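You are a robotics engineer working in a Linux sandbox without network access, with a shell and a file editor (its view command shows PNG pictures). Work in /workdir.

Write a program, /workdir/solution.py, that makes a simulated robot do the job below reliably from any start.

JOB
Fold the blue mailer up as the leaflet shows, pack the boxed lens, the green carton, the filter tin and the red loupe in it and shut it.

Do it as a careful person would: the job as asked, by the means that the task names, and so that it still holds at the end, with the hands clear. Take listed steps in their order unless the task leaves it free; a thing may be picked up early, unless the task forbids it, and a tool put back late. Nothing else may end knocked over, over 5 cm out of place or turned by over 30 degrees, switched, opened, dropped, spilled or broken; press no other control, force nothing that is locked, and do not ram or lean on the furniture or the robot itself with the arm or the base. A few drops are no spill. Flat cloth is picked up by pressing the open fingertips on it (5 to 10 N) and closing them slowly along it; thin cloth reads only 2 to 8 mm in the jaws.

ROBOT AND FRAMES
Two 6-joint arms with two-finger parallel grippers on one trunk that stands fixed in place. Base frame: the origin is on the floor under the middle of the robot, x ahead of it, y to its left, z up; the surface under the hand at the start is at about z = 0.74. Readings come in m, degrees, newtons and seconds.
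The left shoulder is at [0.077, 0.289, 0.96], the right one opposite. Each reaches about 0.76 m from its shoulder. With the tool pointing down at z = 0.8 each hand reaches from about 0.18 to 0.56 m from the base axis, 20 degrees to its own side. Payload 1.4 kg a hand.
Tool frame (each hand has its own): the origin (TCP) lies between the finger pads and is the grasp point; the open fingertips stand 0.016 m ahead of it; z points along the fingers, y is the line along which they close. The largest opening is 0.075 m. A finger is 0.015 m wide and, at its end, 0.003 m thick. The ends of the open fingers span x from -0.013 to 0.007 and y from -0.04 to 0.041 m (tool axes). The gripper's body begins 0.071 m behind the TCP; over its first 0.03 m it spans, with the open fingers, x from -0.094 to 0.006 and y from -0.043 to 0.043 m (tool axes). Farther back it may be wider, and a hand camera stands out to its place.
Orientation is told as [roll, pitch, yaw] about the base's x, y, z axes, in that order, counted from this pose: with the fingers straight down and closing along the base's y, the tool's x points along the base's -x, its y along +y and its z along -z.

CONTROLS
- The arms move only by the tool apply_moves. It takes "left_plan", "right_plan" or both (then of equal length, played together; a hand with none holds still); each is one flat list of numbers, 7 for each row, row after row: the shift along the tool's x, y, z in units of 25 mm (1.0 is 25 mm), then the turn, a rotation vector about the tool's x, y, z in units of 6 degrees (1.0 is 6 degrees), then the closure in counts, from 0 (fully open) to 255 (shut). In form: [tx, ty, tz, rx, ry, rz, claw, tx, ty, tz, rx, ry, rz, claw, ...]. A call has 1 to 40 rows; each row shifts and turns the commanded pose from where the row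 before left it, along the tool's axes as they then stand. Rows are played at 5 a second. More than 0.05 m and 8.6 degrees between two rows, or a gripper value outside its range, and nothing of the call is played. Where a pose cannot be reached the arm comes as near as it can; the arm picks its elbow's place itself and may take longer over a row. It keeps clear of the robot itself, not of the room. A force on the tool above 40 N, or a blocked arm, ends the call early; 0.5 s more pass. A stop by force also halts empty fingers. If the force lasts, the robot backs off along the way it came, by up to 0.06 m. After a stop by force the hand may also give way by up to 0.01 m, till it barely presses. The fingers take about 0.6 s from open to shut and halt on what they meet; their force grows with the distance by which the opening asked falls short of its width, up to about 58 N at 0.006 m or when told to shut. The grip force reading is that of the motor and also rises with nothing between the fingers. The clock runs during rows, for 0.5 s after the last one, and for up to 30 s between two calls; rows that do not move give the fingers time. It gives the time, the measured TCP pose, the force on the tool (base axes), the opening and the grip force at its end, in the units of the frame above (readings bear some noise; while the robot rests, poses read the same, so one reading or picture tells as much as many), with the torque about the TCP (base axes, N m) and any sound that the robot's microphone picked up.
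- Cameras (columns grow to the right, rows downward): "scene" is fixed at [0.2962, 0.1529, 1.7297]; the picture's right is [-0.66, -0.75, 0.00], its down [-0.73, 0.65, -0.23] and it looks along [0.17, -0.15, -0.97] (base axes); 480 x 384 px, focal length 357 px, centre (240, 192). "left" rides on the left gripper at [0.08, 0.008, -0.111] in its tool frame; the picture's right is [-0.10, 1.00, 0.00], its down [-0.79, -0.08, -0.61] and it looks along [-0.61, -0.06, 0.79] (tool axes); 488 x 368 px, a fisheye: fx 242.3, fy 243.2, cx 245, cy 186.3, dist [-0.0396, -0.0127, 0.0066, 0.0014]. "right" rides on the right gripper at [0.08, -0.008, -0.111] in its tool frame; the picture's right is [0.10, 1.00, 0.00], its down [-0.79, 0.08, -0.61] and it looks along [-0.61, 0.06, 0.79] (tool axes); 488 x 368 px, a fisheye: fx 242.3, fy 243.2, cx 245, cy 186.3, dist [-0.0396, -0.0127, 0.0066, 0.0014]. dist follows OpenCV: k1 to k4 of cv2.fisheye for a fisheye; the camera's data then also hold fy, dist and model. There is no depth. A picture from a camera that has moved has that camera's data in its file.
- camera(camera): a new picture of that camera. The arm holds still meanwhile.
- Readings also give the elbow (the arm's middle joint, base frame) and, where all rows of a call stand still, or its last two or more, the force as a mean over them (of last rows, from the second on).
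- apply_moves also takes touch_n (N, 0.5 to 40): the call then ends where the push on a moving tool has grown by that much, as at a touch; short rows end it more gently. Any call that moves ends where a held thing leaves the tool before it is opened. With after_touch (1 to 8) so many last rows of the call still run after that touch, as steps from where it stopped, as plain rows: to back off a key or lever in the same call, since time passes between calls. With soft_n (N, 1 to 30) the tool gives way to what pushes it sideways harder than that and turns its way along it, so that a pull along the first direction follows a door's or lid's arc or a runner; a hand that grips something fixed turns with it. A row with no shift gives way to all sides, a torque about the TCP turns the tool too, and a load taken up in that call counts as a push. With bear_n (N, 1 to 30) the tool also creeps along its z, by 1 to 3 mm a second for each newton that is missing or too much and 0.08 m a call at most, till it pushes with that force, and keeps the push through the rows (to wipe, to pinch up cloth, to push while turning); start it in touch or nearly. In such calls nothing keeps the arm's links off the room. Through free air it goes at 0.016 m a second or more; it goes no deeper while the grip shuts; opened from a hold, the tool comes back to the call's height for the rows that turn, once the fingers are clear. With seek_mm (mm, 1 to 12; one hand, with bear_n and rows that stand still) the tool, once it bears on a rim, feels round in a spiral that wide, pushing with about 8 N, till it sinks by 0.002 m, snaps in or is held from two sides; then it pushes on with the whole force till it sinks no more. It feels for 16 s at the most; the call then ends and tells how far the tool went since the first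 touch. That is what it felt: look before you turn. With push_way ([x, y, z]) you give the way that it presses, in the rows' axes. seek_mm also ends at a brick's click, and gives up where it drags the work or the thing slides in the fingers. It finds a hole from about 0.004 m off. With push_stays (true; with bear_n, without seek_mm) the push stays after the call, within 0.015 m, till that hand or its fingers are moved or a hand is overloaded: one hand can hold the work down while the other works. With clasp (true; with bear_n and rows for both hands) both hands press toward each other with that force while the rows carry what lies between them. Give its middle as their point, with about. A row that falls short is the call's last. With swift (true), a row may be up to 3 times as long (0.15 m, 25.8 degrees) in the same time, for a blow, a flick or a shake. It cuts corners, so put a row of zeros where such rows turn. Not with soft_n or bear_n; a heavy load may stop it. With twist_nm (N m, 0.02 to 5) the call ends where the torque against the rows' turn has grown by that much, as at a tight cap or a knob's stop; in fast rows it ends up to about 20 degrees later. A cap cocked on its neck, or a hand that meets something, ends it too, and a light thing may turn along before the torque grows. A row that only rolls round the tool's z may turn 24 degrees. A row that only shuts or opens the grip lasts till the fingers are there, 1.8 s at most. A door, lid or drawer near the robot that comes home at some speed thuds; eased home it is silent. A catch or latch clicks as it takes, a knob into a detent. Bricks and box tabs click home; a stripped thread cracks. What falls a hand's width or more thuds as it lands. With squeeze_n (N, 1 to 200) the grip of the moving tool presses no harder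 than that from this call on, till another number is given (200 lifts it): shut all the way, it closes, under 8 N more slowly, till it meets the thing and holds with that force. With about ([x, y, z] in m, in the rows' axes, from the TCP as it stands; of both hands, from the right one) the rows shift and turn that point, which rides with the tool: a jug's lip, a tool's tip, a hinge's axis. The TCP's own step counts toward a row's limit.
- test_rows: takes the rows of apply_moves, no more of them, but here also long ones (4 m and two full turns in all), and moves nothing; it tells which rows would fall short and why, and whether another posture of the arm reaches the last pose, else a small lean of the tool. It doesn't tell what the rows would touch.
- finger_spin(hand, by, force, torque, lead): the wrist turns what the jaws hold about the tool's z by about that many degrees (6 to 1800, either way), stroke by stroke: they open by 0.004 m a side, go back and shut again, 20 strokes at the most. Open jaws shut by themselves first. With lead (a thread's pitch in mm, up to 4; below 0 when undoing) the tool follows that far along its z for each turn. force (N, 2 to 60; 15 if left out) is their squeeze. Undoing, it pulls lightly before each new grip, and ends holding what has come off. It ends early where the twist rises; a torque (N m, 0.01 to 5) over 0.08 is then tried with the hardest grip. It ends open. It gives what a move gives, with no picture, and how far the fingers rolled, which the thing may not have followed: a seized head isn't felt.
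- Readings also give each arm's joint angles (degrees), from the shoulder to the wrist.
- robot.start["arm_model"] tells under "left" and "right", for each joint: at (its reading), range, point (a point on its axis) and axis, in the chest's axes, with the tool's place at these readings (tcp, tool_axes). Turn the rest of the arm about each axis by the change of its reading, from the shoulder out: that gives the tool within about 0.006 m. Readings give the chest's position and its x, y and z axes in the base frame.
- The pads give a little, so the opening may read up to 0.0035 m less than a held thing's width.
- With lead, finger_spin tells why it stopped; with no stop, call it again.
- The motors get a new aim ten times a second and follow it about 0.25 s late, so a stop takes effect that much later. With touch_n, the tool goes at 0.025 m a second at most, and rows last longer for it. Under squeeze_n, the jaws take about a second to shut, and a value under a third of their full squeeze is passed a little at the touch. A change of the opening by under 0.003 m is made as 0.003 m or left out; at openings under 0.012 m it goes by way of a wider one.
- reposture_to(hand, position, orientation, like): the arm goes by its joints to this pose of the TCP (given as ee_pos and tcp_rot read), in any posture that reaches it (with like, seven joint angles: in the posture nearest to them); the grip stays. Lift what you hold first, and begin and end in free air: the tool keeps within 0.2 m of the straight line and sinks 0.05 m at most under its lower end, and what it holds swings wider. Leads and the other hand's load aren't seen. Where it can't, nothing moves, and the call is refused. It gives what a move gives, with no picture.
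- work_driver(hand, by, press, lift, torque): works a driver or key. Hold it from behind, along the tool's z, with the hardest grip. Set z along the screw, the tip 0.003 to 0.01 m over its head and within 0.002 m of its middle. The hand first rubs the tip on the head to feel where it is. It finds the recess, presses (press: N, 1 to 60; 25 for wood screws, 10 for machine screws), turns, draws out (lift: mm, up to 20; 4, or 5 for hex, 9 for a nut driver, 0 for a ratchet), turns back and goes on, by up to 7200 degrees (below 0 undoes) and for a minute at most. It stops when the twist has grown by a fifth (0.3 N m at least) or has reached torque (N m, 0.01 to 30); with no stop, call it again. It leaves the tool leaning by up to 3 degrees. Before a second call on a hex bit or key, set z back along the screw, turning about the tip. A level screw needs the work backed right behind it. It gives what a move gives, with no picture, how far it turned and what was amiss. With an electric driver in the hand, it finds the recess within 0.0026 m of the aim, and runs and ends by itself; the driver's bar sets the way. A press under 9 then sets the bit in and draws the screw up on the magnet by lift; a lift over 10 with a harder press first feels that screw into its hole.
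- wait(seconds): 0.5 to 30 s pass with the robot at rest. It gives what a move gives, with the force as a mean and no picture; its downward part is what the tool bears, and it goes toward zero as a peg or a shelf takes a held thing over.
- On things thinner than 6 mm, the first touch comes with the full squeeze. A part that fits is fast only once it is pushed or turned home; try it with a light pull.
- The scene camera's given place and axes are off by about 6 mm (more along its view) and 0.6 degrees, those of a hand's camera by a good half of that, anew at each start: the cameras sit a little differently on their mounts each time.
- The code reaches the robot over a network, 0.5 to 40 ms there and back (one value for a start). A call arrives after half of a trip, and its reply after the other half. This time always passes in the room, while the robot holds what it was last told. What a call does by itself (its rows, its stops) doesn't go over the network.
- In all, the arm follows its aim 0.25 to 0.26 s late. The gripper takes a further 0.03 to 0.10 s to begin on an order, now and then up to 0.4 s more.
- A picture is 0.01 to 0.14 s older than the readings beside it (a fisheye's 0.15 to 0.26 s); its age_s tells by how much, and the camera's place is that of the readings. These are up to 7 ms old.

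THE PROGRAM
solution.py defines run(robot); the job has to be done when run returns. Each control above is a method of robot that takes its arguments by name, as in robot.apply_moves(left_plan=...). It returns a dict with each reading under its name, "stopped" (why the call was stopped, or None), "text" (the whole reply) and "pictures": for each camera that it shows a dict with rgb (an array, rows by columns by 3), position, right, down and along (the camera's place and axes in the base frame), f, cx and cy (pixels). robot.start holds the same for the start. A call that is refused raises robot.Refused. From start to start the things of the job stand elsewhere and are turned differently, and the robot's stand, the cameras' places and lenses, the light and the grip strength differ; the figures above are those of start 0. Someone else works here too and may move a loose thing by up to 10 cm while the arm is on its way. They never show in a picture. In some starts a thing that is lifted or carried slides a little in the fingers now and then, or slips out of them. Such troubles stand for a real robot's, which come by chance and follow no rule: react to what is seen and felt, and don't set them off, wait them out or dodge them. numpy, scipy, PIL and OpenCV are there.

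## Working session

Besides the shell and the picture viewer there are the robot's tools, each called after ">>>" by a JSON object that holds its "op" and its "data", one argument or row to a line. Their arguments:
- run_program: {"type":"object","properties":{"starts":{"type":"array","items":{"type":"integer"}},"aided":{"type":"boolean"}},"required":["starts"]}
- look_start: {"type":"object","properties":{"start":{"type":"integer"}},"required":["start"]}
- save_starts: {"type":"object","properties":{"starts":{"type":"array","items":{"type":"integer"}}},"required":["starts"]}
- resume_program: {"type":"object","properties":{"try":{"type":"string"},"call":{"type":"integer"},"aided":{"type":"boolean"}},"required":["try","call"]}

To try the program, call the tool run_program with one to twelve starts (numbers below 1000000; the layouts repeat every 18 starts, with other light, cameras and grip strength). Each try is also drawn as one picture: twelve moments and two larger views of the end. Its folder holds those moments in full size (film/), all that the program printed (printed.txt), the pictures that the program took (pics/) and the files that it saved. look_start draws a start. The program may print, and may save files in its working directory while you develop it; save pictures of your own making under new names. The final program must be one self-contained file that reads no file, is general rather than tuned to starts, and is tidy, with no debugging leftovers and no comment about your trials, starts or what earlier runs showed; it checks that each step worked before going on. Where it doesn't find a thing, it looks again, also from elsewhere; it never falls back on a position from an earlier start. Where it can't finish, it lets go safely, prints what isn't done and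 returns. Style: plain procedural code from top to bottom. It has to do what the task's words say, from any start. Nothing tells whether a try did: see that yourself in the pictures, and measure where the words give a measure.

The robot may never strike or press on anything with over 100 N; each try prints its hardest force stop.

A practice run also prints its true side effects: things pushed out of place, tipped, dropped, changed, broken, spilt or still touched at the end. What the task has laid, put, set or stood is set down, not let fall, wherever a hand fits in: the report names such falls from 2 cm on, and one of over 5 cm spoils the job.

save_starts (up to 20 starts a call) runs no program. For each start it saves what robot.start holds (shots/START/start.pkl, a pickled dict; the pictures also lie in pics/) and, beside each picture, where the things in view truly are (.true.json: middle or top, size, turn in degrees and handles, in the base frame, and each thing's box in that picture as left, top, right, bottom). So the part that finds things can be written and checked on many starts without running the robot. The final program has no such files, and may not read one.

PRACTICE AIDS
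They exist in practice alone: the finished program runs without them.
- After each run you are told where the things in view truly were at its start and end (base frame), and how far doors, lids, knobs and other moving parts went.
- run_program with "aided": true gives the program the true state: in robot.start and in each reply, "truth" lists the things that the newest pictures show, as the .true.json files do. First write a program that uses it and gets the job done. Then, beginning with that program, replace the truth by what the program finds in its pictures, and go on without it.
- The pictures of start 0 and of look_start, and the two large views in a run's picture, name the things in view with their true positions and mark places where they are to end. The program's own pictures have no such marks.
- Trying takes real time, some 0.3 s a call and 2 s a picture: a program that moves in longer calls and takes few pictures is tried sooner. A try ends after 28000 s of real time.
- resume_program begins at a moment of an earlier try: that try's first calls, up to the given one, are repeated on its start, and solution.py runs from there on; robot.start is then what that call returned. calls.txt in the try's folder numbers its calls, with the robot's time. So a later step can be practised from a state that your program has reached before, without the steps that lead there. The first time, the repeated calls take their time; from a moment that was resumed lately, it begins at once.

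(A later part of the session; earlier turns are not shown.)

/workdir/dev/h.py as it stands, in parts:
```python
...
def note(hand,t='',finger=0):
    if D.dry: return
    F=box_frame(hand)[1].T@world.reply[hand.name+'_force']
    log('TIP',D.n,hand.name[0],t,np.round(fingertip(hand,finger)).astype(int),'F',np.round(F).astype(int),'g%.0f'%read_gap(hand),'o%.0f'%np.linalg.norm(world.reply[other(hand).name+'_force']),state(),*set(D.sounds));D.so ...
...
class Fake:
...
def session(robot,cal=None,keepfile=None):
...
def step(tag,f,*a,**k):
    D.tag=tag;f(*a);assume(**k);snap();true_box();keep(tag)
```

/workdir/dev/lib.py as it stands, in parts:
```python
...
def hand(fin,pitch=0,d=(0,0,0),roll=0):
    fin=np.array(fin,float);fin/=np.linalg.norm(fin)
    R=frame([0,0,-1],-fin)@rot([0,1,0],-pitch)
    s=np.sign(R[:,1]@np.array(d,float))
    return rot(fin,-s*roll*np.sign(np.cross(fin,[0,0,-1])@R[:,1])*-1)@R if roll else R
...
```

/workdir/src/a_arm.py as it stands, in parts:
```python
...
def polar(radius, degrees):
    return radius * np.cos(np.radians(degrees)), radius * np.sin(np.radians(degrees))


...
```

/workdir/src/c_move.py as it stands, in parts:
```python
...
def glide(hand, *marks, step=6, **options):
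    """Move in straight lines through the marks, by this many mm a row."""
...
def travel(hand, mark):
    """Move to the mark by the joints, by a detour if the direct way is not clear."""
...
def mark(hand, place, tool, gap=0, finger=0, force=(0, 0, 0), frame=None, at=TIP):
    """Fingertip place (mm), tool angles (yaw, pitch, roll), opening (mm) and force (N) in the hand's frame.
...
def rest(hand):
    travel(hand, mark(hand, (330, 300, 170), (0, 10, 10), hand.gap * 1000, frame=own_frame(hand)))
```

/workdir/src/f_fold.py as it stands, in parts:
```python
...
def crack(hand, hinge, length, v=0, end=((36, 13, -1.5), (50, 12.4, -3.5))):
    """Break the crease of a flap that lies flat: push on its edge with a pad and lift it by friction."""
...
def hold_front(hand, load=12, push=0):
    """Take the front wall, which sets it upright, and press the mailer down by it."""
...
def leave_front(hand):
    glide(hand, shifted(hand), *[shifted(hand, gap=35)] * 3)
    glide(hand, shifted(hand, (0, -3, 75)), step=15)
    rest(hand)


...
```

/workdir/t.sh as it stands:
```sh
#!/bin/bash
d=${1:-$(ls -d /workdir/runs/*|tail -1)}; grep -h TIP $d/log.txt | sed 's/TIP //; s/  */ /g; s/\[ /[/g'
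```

>>> {"op": "resume_program", "data": {
  "try": "072_start4",
  "call": 162,
  "aided": true
}}

```text
start 4: the program ran to its end; ended at 498 s after 48 calls; force stops 0; side effects: none; picture: runs/073_start4/film.png
truly, at the start (base frame, m): blue mailer middle [0.368, 0.029, 0.741], turned -2.0 degrees; boxed lens middle [0.557, 0.261, 0.753], turned -4.0 degrees; blue mailer inside top [0.368, 0.033, 0.743], turned -2.0 degrees; green carton middle [0.381, 0.359, 0.751], turned -169.0 degrees; filter tin middle [0.271, -0.317, 0.75], turned -48.0 degrees; red loupe middle [0.526, -0.381, 0.754], turned -46.0 degrees; blue mailer lid middle [0.374, 0.204, 0.741], turned to -0.0 degrees (shut 90.0, open 0.0); blue mailer back wall middle [0.371, 0.117, 0.741], turned to -0.0 degrees (shut 90.0, open 0.0); blue mailer left lid wing middle [0.271, 0.209, 0.741], turned to 0.0 degrees (shut 90.0, open 0.0); blue mailer front wall middle [0.364, -0.058, 0.741], turned to 0.0 degrees (shut 90.0, open 0.0); blue mailer left back ear middle [0.255, 0.12, 0.741], turned to 0.0 degrees (shut 90.0, open 0.0); blue mailer tuck flap middle [0.377, 0.286, 0.741], turned to -0.0 degrees (shut 90.0, open 0.0); blue mailer right lid wing middle [0.478, 0.201, 0.741], turned to 0.0 degrees (shut 90.0, open 0.0); blue mailer right back ear middle [0.487, 0.111, 0.741], turned to 0.0 degrees (shut 90.0, open 0.0); blue mailer right front ear middle [0.48, -0.062, 0.741], turned to -0.0 degrees (shut 90.0, open 0.0); blue mailer left front ear middle [0.248, -0.053, 0.741], turned to -0.0 degrees (shut 90.0, open 0.0)
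truly, at the end (base frame, m): blue mailer middle [0.386, -0.004, 0.741], turned -92.0 degrees; boxed lens middle [0.557, 0.261, 0.753], turned -4.0 degrees; blue mailer inside top [0.39, -0.004, 0.743], turned -92.0 degrees; green carton middle [0.381, 0.36, 0.751], turned -169.0 degrees; filter tin middle [0.271, -0.317, 0.75], turned -48.0 degrees; red loupe middle [0.526, -0.381, 0.754], turned -46.0 degrees; blue mailer right lid wing middle [0.443, -0.11, 0.858], turned to 1.0 degrees (shut 90.0, open 0.0); blue mailer right wall top middle [0.382, -0.094, 0.799], turned to 91.4 degrees (shut 90.0, open 0.0); blue mailer left lid wing middle [0.452, 0.097, 0.858], turned to -0.4 degrees (shut 90.0, open 0.0); blue mailer left wall top middle [0.389, 0.086, 0.799], turned to 91.9 degrees (shut 90.0, open 0.0); blue mailer right outer wall middle [0.382, -0.098, 0.771], turned to 89.5 degrees (shut 90.0, open 0.0); blue mailer left front ear middle [0.357, 0.087, 0.769], turned to 89.5 degrees (shut 90.0, open 0.0); blue mailer right inner wall middle [0.382, -0.09, 0.771], turned to 87.9 degrees (shut 90.0, open 0.0); blue mailer left outer wall middle [0.389, 0.089, 0.771], turned to 89.5 degrees (shut 90.0, open 0.0); blue mailer left inner wall middle [0.389, 0.082, 0.771], turned to 87.4 degrees (shut 90.0, open 0.0); blue mailer right back ear middle [0.415, -0.095, 0.769], turned to 89.5 degrees (shut 90.0, open 0.0)
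truly, parts that move: blue mailer lid turns from 90 (shut) to 0 (open) degrees: -0 at the start, -1.4 to -0 on the way, -1.3 at the end; blue mailer back wall turns from 90 (shut) to 0 (open) degrees: -0 at the start, -0 to 89.4 on the way, 89.4 at the end; blue mailer left lid wing turns from 90 (shut) to 0 (open) degrees: 0 at the start, -0.4 to 0 on the way, -0.4 at the end; blue mailer front wall turns from 90 (shut) to 0 (open) degrees: 0 at the start, 0 to 90.5 on the way, 90.5 at the end; blue mailer left back ear turns from 90 (shut) to 0 (open) degrees: 0 at the start, 0 to 90.1 on the way, 89.5 at the end; blue mailer tuck flap turns from 90 (shut) to 0 (open) degrees: -0 at the start, -0 to 74.5 on the way, 74.5 at the end; blue mailer right lid wing turns from 90 (shut) to 0 (open) degrees: 0 at the start, 0 to 1 on the way, 1 at the end; blue mailer right back ear turns from 90 (shut) to 0 (open) degrees: 0 at the start, 0 to 89.5 on the way, 89.5 at the end
```

```bash
cd /workdir; ./t.sh
```

```text
166 l crack [198 -36 44] F [6 1 2] g58 o21 front=90 back=88 tuck=74 fearR=90 bearR=90 outerR=90 topR=91 innerR=88 fearL=90 bearL=78 topL=15 innerL=29 X=386 Y=-3 yaw=-92
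169 r front [40 -59 18] F [-2 2 9] g2 o1 topL=-0 innerL=10
171 l low [234 -12 4] F [1 -1 1] g0 o8 
172 l under [212 -10 3] F [3 -1 -1] g0 o9 
173 l (106, 12) [207 -10 21] F [2 0 -1] g0 o10 topL=6 innerL=19
174 l (96, 22) [189 -5 42] F [2 1 -1] g0 o9 outerL=10 topL=12 innerL=27
175 l (82, 34) [167 -4 52] F [3 0 0] g0 o10 outerL=24
176 l (73, 48) [142 -4 64] F [2 0 0] g10 o8 bearL=84 outerL=50 topL=7 innerL=19
177 l (71, 66) [118 -4 77] F [2 1 1] g35 o8 bearL=87 outerL=70 topL=6 innerL=17
178 l (71, 80) [101 -6 82] F [2 0 1] g55 o9 bearL=89 outerL=82
179 l (71, 88) [89 -7 81] F [1 -1 0] g55 o7 outerL=90
== keep sideL call 180 
181 l (92, 73) [83 -8 77] F [5 0 2] g54 o8 topL=17 innerL=26
182 l (89, 73) [80 -7 74] F [6 0 2] g54 o8 topL=28
183 l (83, 69) [74 -7 66] F [2 -1 4] g51 o9 topL=55
184 l (78, 61) [75 -6 51] F [1 0 4] g45 o7 topL=99 innerL=24
185 l (75, 65) [72 -1 58] F [0 -1 1] g42 o9 outerL=80 topL=89 innerL=19
186 l (60, 63) [58 4 58] F [2 0 2] g46 o8 outerL=85 topL=84
187 l (56, 48) [54 6 44] F [0 -3 3] g46 o8 topL=88 innerL=31
188 l (58, 38) [59 7 30] F [0 -2 4] g41 o7 outerL=88 topL=98 innerL=40
189 l (63, 29) [67 5 14] F [0 1 2] g35 o8 innerL=58
190 l (69, 22) [69 5 10] F [-1 0 3] g29 o9 innerL=62
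191 l (76, 18) [74 5 9] F [1 -4 9] g24 o9 topL=85 innerL=79
== keep rollL call 192 
195 l (15, 18, 3) [104 7 7] F [0 0 -1] g18 o12 topL=82 innerL=97 heard: click, click click, click
196 l (15, 0, 3) [96 7 7] F [-1 0 -1] g8 o13 outerL=90
197 l (13, 0, 22) [100 9 6] F [0 -7 25] g8 o10 
198 l (13, 7, 22) [100 10 7] F [0 -4 24] g9 o13 
199 l (13, 10, 22) [101 10 6] F [1 -5 25] g10 o13 topL=92 innerL=89
200 l (13, 14, 22) [101 10 6] F [-1 -5 24] g14 o12 
201 l (13, 20, 0) [104 11 6] F [0 -1 1] g20 o13 
202 l (18, 30, 0) [109 15 15] F [0 0 -1] g30 o14 
203 l (70, 30, 0) [110 11 66] F [0 0 -1] g30 o14 
== keep lockL call 204 
== keep sides call 210 
```

```bash
cd /workdir
cat > solution.py <<'E'
exec(open('/workdir/dev/h.py').read())
def at_wing(hand, radius, angle, z, tool, gap, finger=0, force=0, behind=0):
    cos, sin = polar(1, angle)
    place = (82 + radius * cos + behind * sin, 60 - radius * sin + behind * cos, z)
    return mark(hand, place, tool, gap, finger, (-force * sin, -force * cos, 0))
def twist_wing(hand):
    def grip(radius, angle, gap): return at_wing(hand, radius, angle, 120 + (radius - 22) / 2, (90 - angle, 60, 0), gap)
    travel(hand, grip(85, 0, 40))
    glide(hand, grip(22, 0, 40), step=12)
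    glide(hand, *[grip(22, 0, 0)] * 4);note(hand,'grip')
    glide(hand, *(grip(22, a, 0) for a in range(10, 61, 10)));note(hand,'turned')
    glide(hand, grip(22, 30, 0), *[grip(22, 30, 25)] * 3, grip(75, 30, 25),step=10);note(hand,'rest')
    world.box['wingL' if hand.side>0 else 'wingR']=28
def wrap_wing(hand):
    def tip(radius, angle, gap, force=0): return at_wing(hand, radius, angle, 102, (90, 68, 0), gap, -1, force, 3)
    travel(hand, tip(75, -5, 50))
    glide(hand, tip(38, -5, 50),step=10)
    for a in [(38,25,50,1),(38,50,55,3),(37,75,58,3),(35,100,58,3),(32,125,46,3),(29,150,28,3),(27,172,12,2),(27,176,0,0),(27,176,0,0),(27,150,30,0),(33,110,58,0),(50,60,62,0),(90,30,62)]:
        glide(hand,tip(*a));note(hand,a,-1)
def run(robot):
  with session(robot,keepfile=('073','sides')) as (L,R):
    hold_front(R,15)
    step('twistL',twist_wing,L)
    step('wrapL',wrap_wing,L,wingL=95)
    rest(L);leave_front(R);hold_front(L,15)
    step('twistR',twist_wing,R)
    step('wrapR',wrap_wing,R,wingR=95)
    rest(R)
    step('wings',leave_front,L)
if __name__=='__main__': run(Fake(4))
E
cd /tmp && python3 /workdir/solution.py
```

```text
  near ('', 'r', 'front') (-4, array([ 40, -59,  20]))
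  near ('twistL', 'l', 'wingL') (-8, array([104,  59, 120]))
  near ('wrapL', 'l', 'wingL') (-9, array([ 55,  55, 102]))
  near ('wrapL', 'r', 'front') (-4, array([ 40, -59,  20]))
  near ('wrapL', 'r', 'tuck') (3, array([ 40, -59,  20]))
  near ('wrapL', 'l', 'tuck') (4, array([ 40, -63,  20]))
  near ('wrapL', 'l', 'front') (-3, array([ 40, -59,  20]))
  near ('twistR', 'r', 'wingR') (-8, array([104,  57, 120]))
  near ('wrapR', 'r', 'wingR') (-9, array([ 56,  59, 102]))
  near ('wrapR', 'r', 'lid') (-10, array([ 55,  55, 102]))
  near ('wings', 'l', 'front') (-3, array([ 40, -59,  20]))
  near ('wings', 'l', 'tuck') (1, array([ 40, -59,  20]))
```

>>> {"op": "resume_program", "data": {
  "try": "073_start4",
  "call": 210,
  "aided": true
}}

```text
start 4: the program ran to its end; ended at 626 s after 62 calls; force stops 0; side effects: none; picture: runs/074_start4/film.png
truly, at the start (base frame, m): blue mailer middle [0.368, 0.029, 0.741], turned -2.0 degrees; boxed lens middle [0.557, 0.261, 0.753], turned -4.0 degrees; blue mailer inside top [0.368, 0.033, 0.743], turned -2.0 degrees; green carton middle [0.381, 0.359, 0.751], turned -169.0 degrees; filter tin middle [0.271, -0.317, 0.75], turned -48.0 degrees; red loupe middle [0.526, -0.381, 0.754], turned -46.0 degrees; blue mailer lid middle [0.374, 0.204, 0.741], turned to -0.0 degrees (shut 90.0, open 0.0); blue mailer back wall middle [0.371, 0.117, 0.741], turned to -0.0 degrees (shut 90.0, open 0.0); blue mailer left lid wing middle [0.271, 0.209, 0.741], turned to 0.0 degrees (shut 90.0, open 0.0); blue mailer front wall middle [0.364, -0.058, 0.741], turned to 0.0 degrees (shut 90.0, open 0.0); blue mailer left back ear middle [0.255, 0.12, 0.741], turned to 0.0 degrees (shut 90.0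, open 0.0); blue mailer tuck flap middle [0.377, 0.286, 0.741], turned to -0.0 degrees (shut 90.0, open 0.0); blue mailer right lid wing middle [0.478, 0.201, 0.741], turned to 0.0 degrees (shut 90.0, open 0.0); blue mailer right back ear middle [0.487, 0.111, 0.741], turned to 0.0 degrees (shut 90.0, open 0.0); blue mailer right front ear middle [0.48, -0.062, 0.741], turned to -0.0 degrees (shut 90.0, open 0.0); blue mailer left front ear middle [0.248, -0.053, 0.741], turned to -0.0 degrees (shut 90.0, open 0.0)
truly, at the end (base frame, m): blue mailer middle [0.382, -0.004, 0.741], turned -92.0 degrees; boxed lens middle [0.557, 0.261, 0.753], turned -4.0 degrees; blue mailer inside top [0.386, -0.004, 0.743], turned -92.0 degrees; green carton middle [0.381, 0.36, 0.751], turned -169.0 degrees; filter tin middle [0.271, -0.317, 0.75], turned -48.0 degrees; red loupe middle [0.526, -0.381, 0.754], turned -46.0 degrees; blue mailer right wall top middle [0.378, -0.094, 0.799], turned to 91.4 degrees (shut 90.0, open 0.0); blue mailer right lid wing middle [0.418, -0.085, 0.859], turned to 95.3 degrees (shut 90.0, open 0.0); blue mailer left wall top middle [0.385, 0.086, 0.799], turned to 91.9 degrees (shut 90.0, open 0.0); blue mailer right outer wall middle [0.378, -0.098, 0.771], turned to 89.5 degrees (shut 90.0, open 0.0); blue mailer left lid wing middle [0.423, 0.074, 0.859], turned to 95.7 degrees (shut 90.0, open 0.0); blue mailer left front ear middle [0.352, 0.087, 0.769], turned to 89.5 degrees (shut 90.0, open 0.0); blue mailer right inner wall middle [0.379, -0.09, 0.771], turned to 87.9 degrees (shut 90.0, open 0.0); blue mailer left outer wall middle [0.385, 0.089, 0.771], turned to 89.5 degrees (shut 90.0, open 0.0); blue mailer left inner wall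 middle [0.385, 0.082, 0.771], turned to 87.4 degrees (shut 90.0, open 0.0); blue mailer left back ear middle [0.418, 0.085, 0.769], turned to 89.5 degrees (shut 90.0, open 0.0)
truly, parts that move: blue mailer lid turns from 90 (shut) to 0 (open) degrees: -0 at the start, -5.2 to 2.9 on the way, -0.9 at the end; blue mailer back wall turns from 90 (shut) to 0 (open) degrees: -0 at the start, -0 to 89.9 on the way, 89.8 at the end; blue mailer left lid wing turns from 90 (shut) to 0 (open) degrees: 0 at the start, -0.4 to 172 on the way, 95.7 at the end; blue mailer front wall turns from 90 (shut) to 0 (open) degrees: 0 at the start, 0 to 91.2 on the way, 90.6 at the end; blue mailer left back ear turns from 90 (shut) to 0 (open) degrees: 0 at the start, 0 to 90.1 on the way, 89.5 at the end; blue mailer tuck flap turns from 90 (shut) to 0 (open) degrees: -0 at the start, -0 to 74.8 on the way, 74.8 at the end; blue mailer right lid wing turns from 90 (shut) to 0 (open) degrees: 0 at the start, 0 to 172 on the way, 95.3 at the end; blue mailer right back ear turns from 90 (shut) to 0 (open) degrees: 0 at the start, 0 to 0 on the way, 0 at the end
```

```bash
cd /workdir; ./t.sh
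```

```text
215 r front [42 -62 14] F [-1 0 15] g2 o1 front=91 back=90 tuck=74 fearR=90 bearR=90 outerR=90 topR=91 innerR=88 fearL=90 bearL=90 outerL=90 topL=92 innerL=87 X=383 Y=-4 yaw=-92
218 l grip [103 57 122] F [1 0 2] g2 o16 
219 l turned [94 38 120] F [3 -4 4] g2 o14 lid=2 wingL=60
220 l rest [145 23 147] F [0 1 -1] g25 o15 wingL=28
== keep twistL call 221 
224 l (38, 25, 50, 1) [117 43 100] F [0 0 0] g50 o17 wingL=31
225 l (38, 50, 55, 3) [107 27 99] F [2 2 0] g56 o16 wingL=56
226 l (37, 75, 58, 3) [92 22 102] F [1 1 0] g59 o15 wingL=81
227 l (35, 100, 58, 3) [75 22 103] F [2 0 -1] g59 o15 lid=-1 wingL=108
228 l (32, 125, 46, 3) [64 35 103] F [1 -2 -1] g46 o16 lid=-3 wingL=131
229 l (29, 150, 28, 3) [59 47 103] F [2 -2 0] g28 o16 lid=-4 wingL=147
230 l (27, 172, 12, 2) [58 58 103] F [1 -2 0] g12 o15 wingL=170
231 l (27, 176, 0, 0) [57 55 103] F [3 1 2] g6 o15 lid=1 wingL=172
232 l (27, 176, 0, 0) [57 55 102] F [4 1 2] g6 o16 
233 l (27, 150, 30, 0) [59 42 102] F [-1 -2 0] g30 o14 lid=-2 wingL=146
234 l (33, 110, 58, 0) [73 28 100] F [0 -1 0] g58 o16 wingL=114
235 l (50, 60, 62, 0) [110 19 101] F [0 0 0] g61 o15 wingL=96
236 l (90, 30, 62) [161 17 103] F [-1 -2 1] g61 o15 
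== keep wrapL call 237 
245 l front [44 -63 16] F [2 -2 17] g2 o1 X=381
248 r grip [106 57 117] F [0 -1 1] g2 o16 
249 r turned [95 35 115] F [1 -2 1] g2 o18 wingR=59
250 r rest [147 22 146] F [-1 1 0] g25 o18 wingR=27
== keep twistR call 251 
254 r (38, 25, 50, 1) [118 43 98] F [1 2 0] g50 o18 wingR=32
255 r (38, 50, 55, 3) [108 26 98] F [2 2 0] g56 o17 wingR=56
256 r (37, 75, 58, 3) [92 20 100] F [3 2 -1] g59 o16 wingR=81
257 r (35, 100, 58, 3) [78 22 100] F [2 0 -1] g59 o16 lid=-0 wingR=103
258 r (32, 125, 46, 3) [65 34 99] F [3 -1 1] g46 o16 lid=-2 wingR=129
259 r (29, 150, 28, 3) [61 46 99] F [2 -4 0] g28 o19 lid=-5 wingR=143
260 r (27, 172, 12, 2) [59 57 99] F [1 -3 0] g13 o18 lid=-3 wingR=168
261 r (27, 176, 0, 0) [58 56 100] F [2 2 1] g6 o17 lid=0 wingR=172
262 r (27, 176, 0, 0) [58 55 100] F [2 0 1] g6 o17 
263 r (27, 150, 30, 0) [61 39 98] F [1 -1 -1] g30 o17 lid=-1 wingR=142
264 r (33, 110, 58, 0) [74 28 100] F [0 0 -1] g58 o18 wingR=113
265 r (50, 60, 62, 0) [111 19 101] F [0 0 0] g61 o17 wingR=95
266 r (90, 30, 62) [162 17 100] F [-1 -1 1] g61 o17 
== keep wrapR call 267 
== keep wings call 272 
```

```bash
cd /workdir; cat solution.py; cat t.sh; wc -l src/*.py dev/h.py
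```

```text
exec(open('/workdir/dev/h.py').read())
def at_wing(hand, radius, angle, z, tool, gap, finger=0, force=0, behind=0):
    cos, sin = polar(1, angle)
    place = (82 + radius * cos + behind * sin, 60 - radius * sin + behind * cos, z)
    return mark(hand, place, tool, gap, finger, (-force * sin, -force * cos, 0))
def twist_wing(hand):
    def grip(radius, angle, gap): return at_wing(hand, radius, angle, 120 + (radius - 22) / 2, (90 - angle, 60, 0), gap)
    travel(hand, grip(85, 0, 40))
    glide(hand, grip(22, 0, 40), step=12)
    glide(hand, *[grip(22, 0, 0)] * 4);note(hand,'grip')
    glide(hand, *(grip(22, a, 0) for a in range(10, 61, 10)));note(hand,'turned')
    glide(hand, grip(22, 30, 0), *[grip(22, 30, 25)] * 3, grip(75, 30, 25),step=10);note(hand,'rest')
    world.box['wingL' if hand.side>0 else 'wingR']=28
def wrap_wing(hand):
    def tip(radius, angle, gap, force=0): return at_wing(hand, radius, angle, 102, (90, 68, 0), gap, -1, force, 3)
    travel(hand, tip(75, -5, 50))
    glide(hand, tip(38, -5, 50),step=10)
    for a in [(38,25,50,1),(38,50,55,3),(37,75,58,3),(35,100,58,3),(32,125,46,3),(29,150,28,3),(27,172,12,2),(27,176,0,0),(27,176,0,0),(27,150,30,0),(33,110,58,0),(50,60,62,0),(90,30,62)]:
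        glide(hand,tip(*a));note(hand,a,-1)
def run(robot):
  with session(robot,keepfile=('073','sides')) as (L,R):
    hold_front(R,15)
    step('twistL',twist_wing,L)
    step('wrapL',wrap_wing,L,wingL=95)
    rest(L);leave_front(R);hold_front(L,15)
    step('twistR',twist_wing,R)
    step('wrapR',wrap_wing,R,wingR=95)
    rest(R)
    step('wings',leave_front,L)
if __name__=='__main__': run(Fake(4))
#!/bin/bash
d=${1:-$(ls -d /workdir/runs/*|tail -1)}; grep -h TIP $d/log.txt | sed 's/TIP //; s/  */ /g; s/\[ /[/g'
  180 src/a_arm.py
   57 src/b_blank.py
  190 src/c_move.py
  229 src/f_fold.py
  130 dev/h.py
  786 total
```

```bash
cd /workdir; cat src/a_arm.py src/b_blank.py
```

```text
import itertools
import re
from functools import lru_cache
from types import SimpleNamespace

import cv2
import numpy as np
from scipy.ndimage import map_coordinates
from scipy.optimize import least_squares
from scipy.spatial import cKDTree
from scipy.spatial.transform import Rotation

TABLE = 0.74
X, Y, Z = np.eye(3)
DOWN = np.diag([-1.0, 1.0, -1.0])
JOINTS = [0, 1, 3, 4, 5, 6]
world = SimpleNamespace()


class Trouble(Exception):
    """A step did not go as planned."""


# ---------------------------------------------------------------- geometry

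def rot(axis, degrees):
    x, y, z = axis
    c, s = np.cos(np.radians(degrees)), np.sin(np.radians(degrees))
    k = 1 - c
    return np.array([[c + x * x * k, x * y * k - z * s, x * z * k + y * s],
                     [y * x * k + z * s, c + y * y * k, y * z * k - x * s],
                     [z * x * k - y * s, z * y * k + x * s, c + z * z * k]])


def rotvec(R):
    return Rotation.from_matrix(R).as_rotvec()


def from_rotvec(v):
    return Rotation.from_rotvec(v).as_matrix()


def polar(radius, degrees):
    return radius * np.cos(np.radians(degrees)), radius * np.sin(np.radians(degrees))


def wrap(degrees, period=360):
    return (degrees + period / 2) % period - period / 2


def between(a, b, share):
    """The pose that lies this share of the way from pose a to pose b."""
    return a[0] + (b[0] - a[0]) * share, a[1] @ from_rotvec(rotvec(a[1].T @ b[1]) * share)


def steps(a, b, length, degrees):
    """How many steps of this length and turn lead from pose a to pose b."""
    turn = np.degrees(np.linalg.norm(rotvec(a[1].T @ b[1])))
    return int(np.ceil(max(np.linalg.norm(b[0] - a[0]) / length, turn / degrees, 1)))


# ---------------------------------------------------------------- arm model

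def read_arm(start, name):
    model, chest = start["arm_model"][name], np.array(start["chest position"])
    axes = np.array(model["axis"])[JOINTS]
    return SimpleNamespace(
        at=np.array(model["at"])[JOINTS], range=np.array(model["range"])[JOINTS],
        points=np.array(model["point"])[JOINTS] + chest, axes=axes / np.linalg.norm(axes, axis=1)[:, None],
        tcp=np.array(model["tcp"]) + chest, R=Rotation.from_matrix(np.array(model["tool_axes"]).T).as_matrix())


def chain(arm, q):
    """TCP position and axes, Jacobian and joint places at these joint angles."""
    R, t, points, axes = np.eye(3), np.zeros(3), [], []
    for point, axis, angle in zip(arm.points, arm.axes, q - arm.at):
        points.append(R @ point + t)
        axes.append(R @ axis)
        r = rot(axis, angle)
        t, R = t + R @ (point - r @ point), R @ r
    p, points, axes = R @ arm.tcp + t, np.array(points), np.array(axes)
    return p, R @ arm.R, np.vstack([np.cross(axes, p - points).T, axes.T]), points


def solve(arm, p, R, q=None):
    """Joint angles for a TCP pose, and by how much they miss it."""
    if q is None:
        wrist, elbow = p - 0.19 * R[:, 2] - arm.points[0], arm.points[3] - arm.points[0]
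        swing = np.degrees(np.arctan2(wrist[1], wrist[0]) - np.arctan2(elbow[1], elbow[0]))
        q = np.array([arm.at[0] + swing * arm.axes[0][2], 45, 90, 40, 90, 0])
        x = chain(arm, q)[1].T @ R[:, 0]
        q[5] = np.clip(np.degrees(np.arctan2(x[1], x[0])) * np.sign(arm.axes[5] @ arm.R[:, 2]), -117, 117)
    for _ in range(40):
        p0, R0, J, _ = chain(arm, q)
        error = np.r_[p - p0, 0.2 * rotvec(R @ R0.T)]
        if np.linalg.norm(error) < 2e-5:
            break
        J[3:] *= 0.2
        change = np.degrees(np.linalg.solve(J.T @ J + 1e-5 * np.eye(6), J.T @ error))
        q = np.clip(q + change * min(1, 25 / np.abs(change).max()), *arm.range.T)
    return q, np.linalg.norm(error)


def joint_margin(arm, q):
    return np.minimum(q - arm.range[:, 0], arm.range[:, 1] - q).min()


def weight_torques(arm, q):
    p, R, J, joints = chain(arm, q)
    centres = (joints[1:3].mean(0), joints[2:4].mean(0), joints[4], p - R @ [0.04, 0, 0.11])
    torques = np.zeros(6)
    for centre, mass, n in zip(centres, (1.0, 0.9, 0.4, 0.75), (2, 3, 4, 6)):
        lever = centre - joints[:n]
        torques[:n] -= 9.81 * mass * (lever[:, 1] * J[3, :n] - lever[:, 0] * J[4, :n])
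    return torques


# Spread of the terms of bent_arm: joint offsets, axis turns, link shifts, sag, camera mount, tool mount.
BEND_SPREAD = np.repeat([2, 0.5, 0.25, 3, 1, 0.1, 0.15, 0.5, 0.4, 3, 0.3, 1], [6, 3, 15, 3, 15, 1, 2, 3, 3, 3, 3, 3])


def bent_arm(arm, terms):
    """The arm as it truly is, given its deviations from the nominal model (degrees and mm)."""
    turns = from_rotvec(np.cumsum(np.radians(terms[6:24].reshape(6, 3)), 0))
    links = np.diff(np.vstack([arm.points, arm.tcp]), axis=0)
    shifts = np.vstack([terms[24:42].reshape(6, 3), arm.R @ terms[57:60]]) / 1000
    places = np.cumsum(np.vstack([arm.points[0], np.einsum("nij,nj->ni", turns, links)]) + shifts, 0)
    return SimpleNamespace(
        at=arm.at - terms[:6], range=arm.range, points=places[:6], axes=np.einsum("nij,nj->ni", turns, arm.axes),
        tcp=places[6], R=turns[5] @ arm.R @ from_rotvec(np.radians(terms[54:57])),
        sag=terms[42:48] + [0, 0.06, 0.06, 0.7, 0.7, 0.7],
        mount_turn=from_rotvec(np.radians(terms[48:51])), mount_shift=terms[51:54] / 1000)


def true_pose(hand, q):
    return chain(hand.true, q + hand.true.sag * weight_torques(hand.arm, q))[:2]


def true_solve(hand, p, R, q=None):
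    q, miss = solve(hand.true, p, R, q)
    return q - hand.true.sag * weight_torques(hand.arm, q), miss


def beads(a, b, radius, count):
    return [[*point, radius] for point in np.linspace(a, b, count)]


@lru_cache
def hand_balls(gap):
    """Balls (x, y, z, radius) that cover the gripper, in the tool frame."""
    balls = []
    for side in (-1, 1):
        y = side * (gap * 500 + np.array([2, 4, 6, 5, 9, 7, 12, 9]))
        balls += [[3, y[0], 10, 4], [-1, y[1], 0, 7], [-5, y[2], -15, 10], [-20, y[3], -17, 8]]
        balls += beads([-6, y[4], -33], [-40, y[5], -35], 11, 3) + beads([-7, y[6], -52], [-68, y[7], -54], 13, 4)
    for y in (-31, 0, 31):
        balls += beads([-7, y, -78], [-81, y, -78], 15, 4)
    balls += beads([-44, 0, -110], [-44, 0, -165], 33, 3) + beads([0, 0, -135], [62, 0, -122], 11, 4)
    return np.array(balls + [[88, 0, -119, 22]]) / 1000


def arm_balls(hand, q, gap):
    """Balls that cover gripper, wrist and forearm, in the base frame."""
    p, R, _, joints = chain(hand.true, q)
    balls = hand_balls(gap)
    wrist = p + R @ [-0.044, 0, -0.166]
    arm = beads(joints[2], joints[3], 0.042, 7) + beads(joints[3], wrist, 0.042, 3)
    arm += beads(joints[4], joints[4] + 0.9 * (joints[4] - wrist), 0.042, 2)
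    return np.vstack([np.c_[balls[:, :3] @ R.T + p, balls[:, 3]], arm])


def ball_gap(a, b):
    return (np.linalg.norm(a[:, None, :3] - b[None, :, :3], axis=2) - a[:, None, 3] - b[None, :, 3]).min()


def trunk_gap(balls):
    outside = np.maximum(np.maximum([-0.2, -0.42, 0.5] - balls[:, :3], balls[:, :3] - [0.155, 0.42, 0.87]), 0)
    return (np.linalg.norm(outside, axis=1) - balls[:, 3]).min()


# ---------------------------------------------------------------- the mailer

def arc(x, y, radius, first, last, count):
    return [np.add((x, y), polar(radius, angle)) for angle in np.linspace(first, last, count)]


def make_panels():
    """Each panel of the flat blank: its parent, a point and the axis of its crease, its outline (mm).

    The origin is the middle of the base, y points to the lid and x to the right.
    """
    panels = {
        "base": (None, (0, 0), X, [(-93, -59), (93, -59), (93, 59), (-93, 59)]),
        "front": ("base", (0, -59), -X, [(-90, -117), *arc(0, -117, 10.5, 180, 0, 7), (90, -117), (90, -59), (-90, -59)]),
        "back": ("base", (0, 59), X, [(-90, 59), (90, 59), (90, 117), (-90, 117)]),
        "lid": ("back", (0, 117), X, [(-83, 117), (83, 117), (83, 232), (-83, 232)]),
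        "tuck": ("lid", (0, 232), X, [(-78, 232), (78, 232), *arc(58, 263, 20, 0, 90, 5), *arc(-58, 263, 20, 90, 180, 5)]),
    }
    for sign, side in ((1, "R"), (-1, "L")):
        for name, parent, x, outline in (
                ("fear", "front", 90, [(90, -116), (121, -113), (145, -99), (145, -62), (90, -61)]),
                ("bear", "back", 90, [(90, 61), (145, 62), (145, 99), (121, 113), (90, 116)]),
                ("outer", "base", 93, [(93, -59.5), (151.5, -59.5), (151.5, 59.5), (93, 59.5)]),
                ("top", "outer" + side, 151.5, [(151.5, -57), (158, -57), (158, 57), (151.5, 57)]),
                ("inner", "top" + side, 158, [(158, -56), (215, -54), (215, 54), (158, 56)]),
                ("wing", "lid", 82, [(82, 120), (95, 123), (110, 134), (122, 150), (131, 167), (131, 209), (82, 225)])):
            panels[name + side] = (parent, (sign * x, 0), -sign * Y, [(sign * a, b) for a, b in outline][::sign])
    return {name: SimpleNamespace(parent=parent, pivot=np.array([*pivot, 0]) / 1000, axis=axis,
                                  outline=np.c_[np.array(outline, float), np.zeros(len(outline))] / 1000)
            for name, (parent, pivot, axis, outline) in panels.items()}


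PANELS = make_panels()


def panel_poses(box):
    """Axes and origin of each panel in the base frame, for a mailer at this place and with these fold angles."""
    poses = {}
    for name, panel in PANELS.items():
        if panel.parent is None:
            poses[name] = rot(Z, box["yaw"]), np.array([box["x"], box["y"], TABLE + 0.0015])
        else:
            (R, t), fold = poses[panel.parent], rot(panel.axis, box.get(name, 0))
            poses[name] = R @ fold, t + R @ (panel.pivot - fold @ panel.pivot)
    return poses


def card_points(box):
    """Points all over the card."""
    points = []
    for name, (R, t) in panel_poses(box).items():
        outline = PANELS[name].outline
        rim = np.vstack(np.linspace(outline, np.roll(outline, 1, 0), 18))
        points += [(rim * share + outline.mean(0) * (1 - share)) @ R.T + t for share in (1, 0.75, 0.5, 0.25)]
    return np.vstack(points)
```

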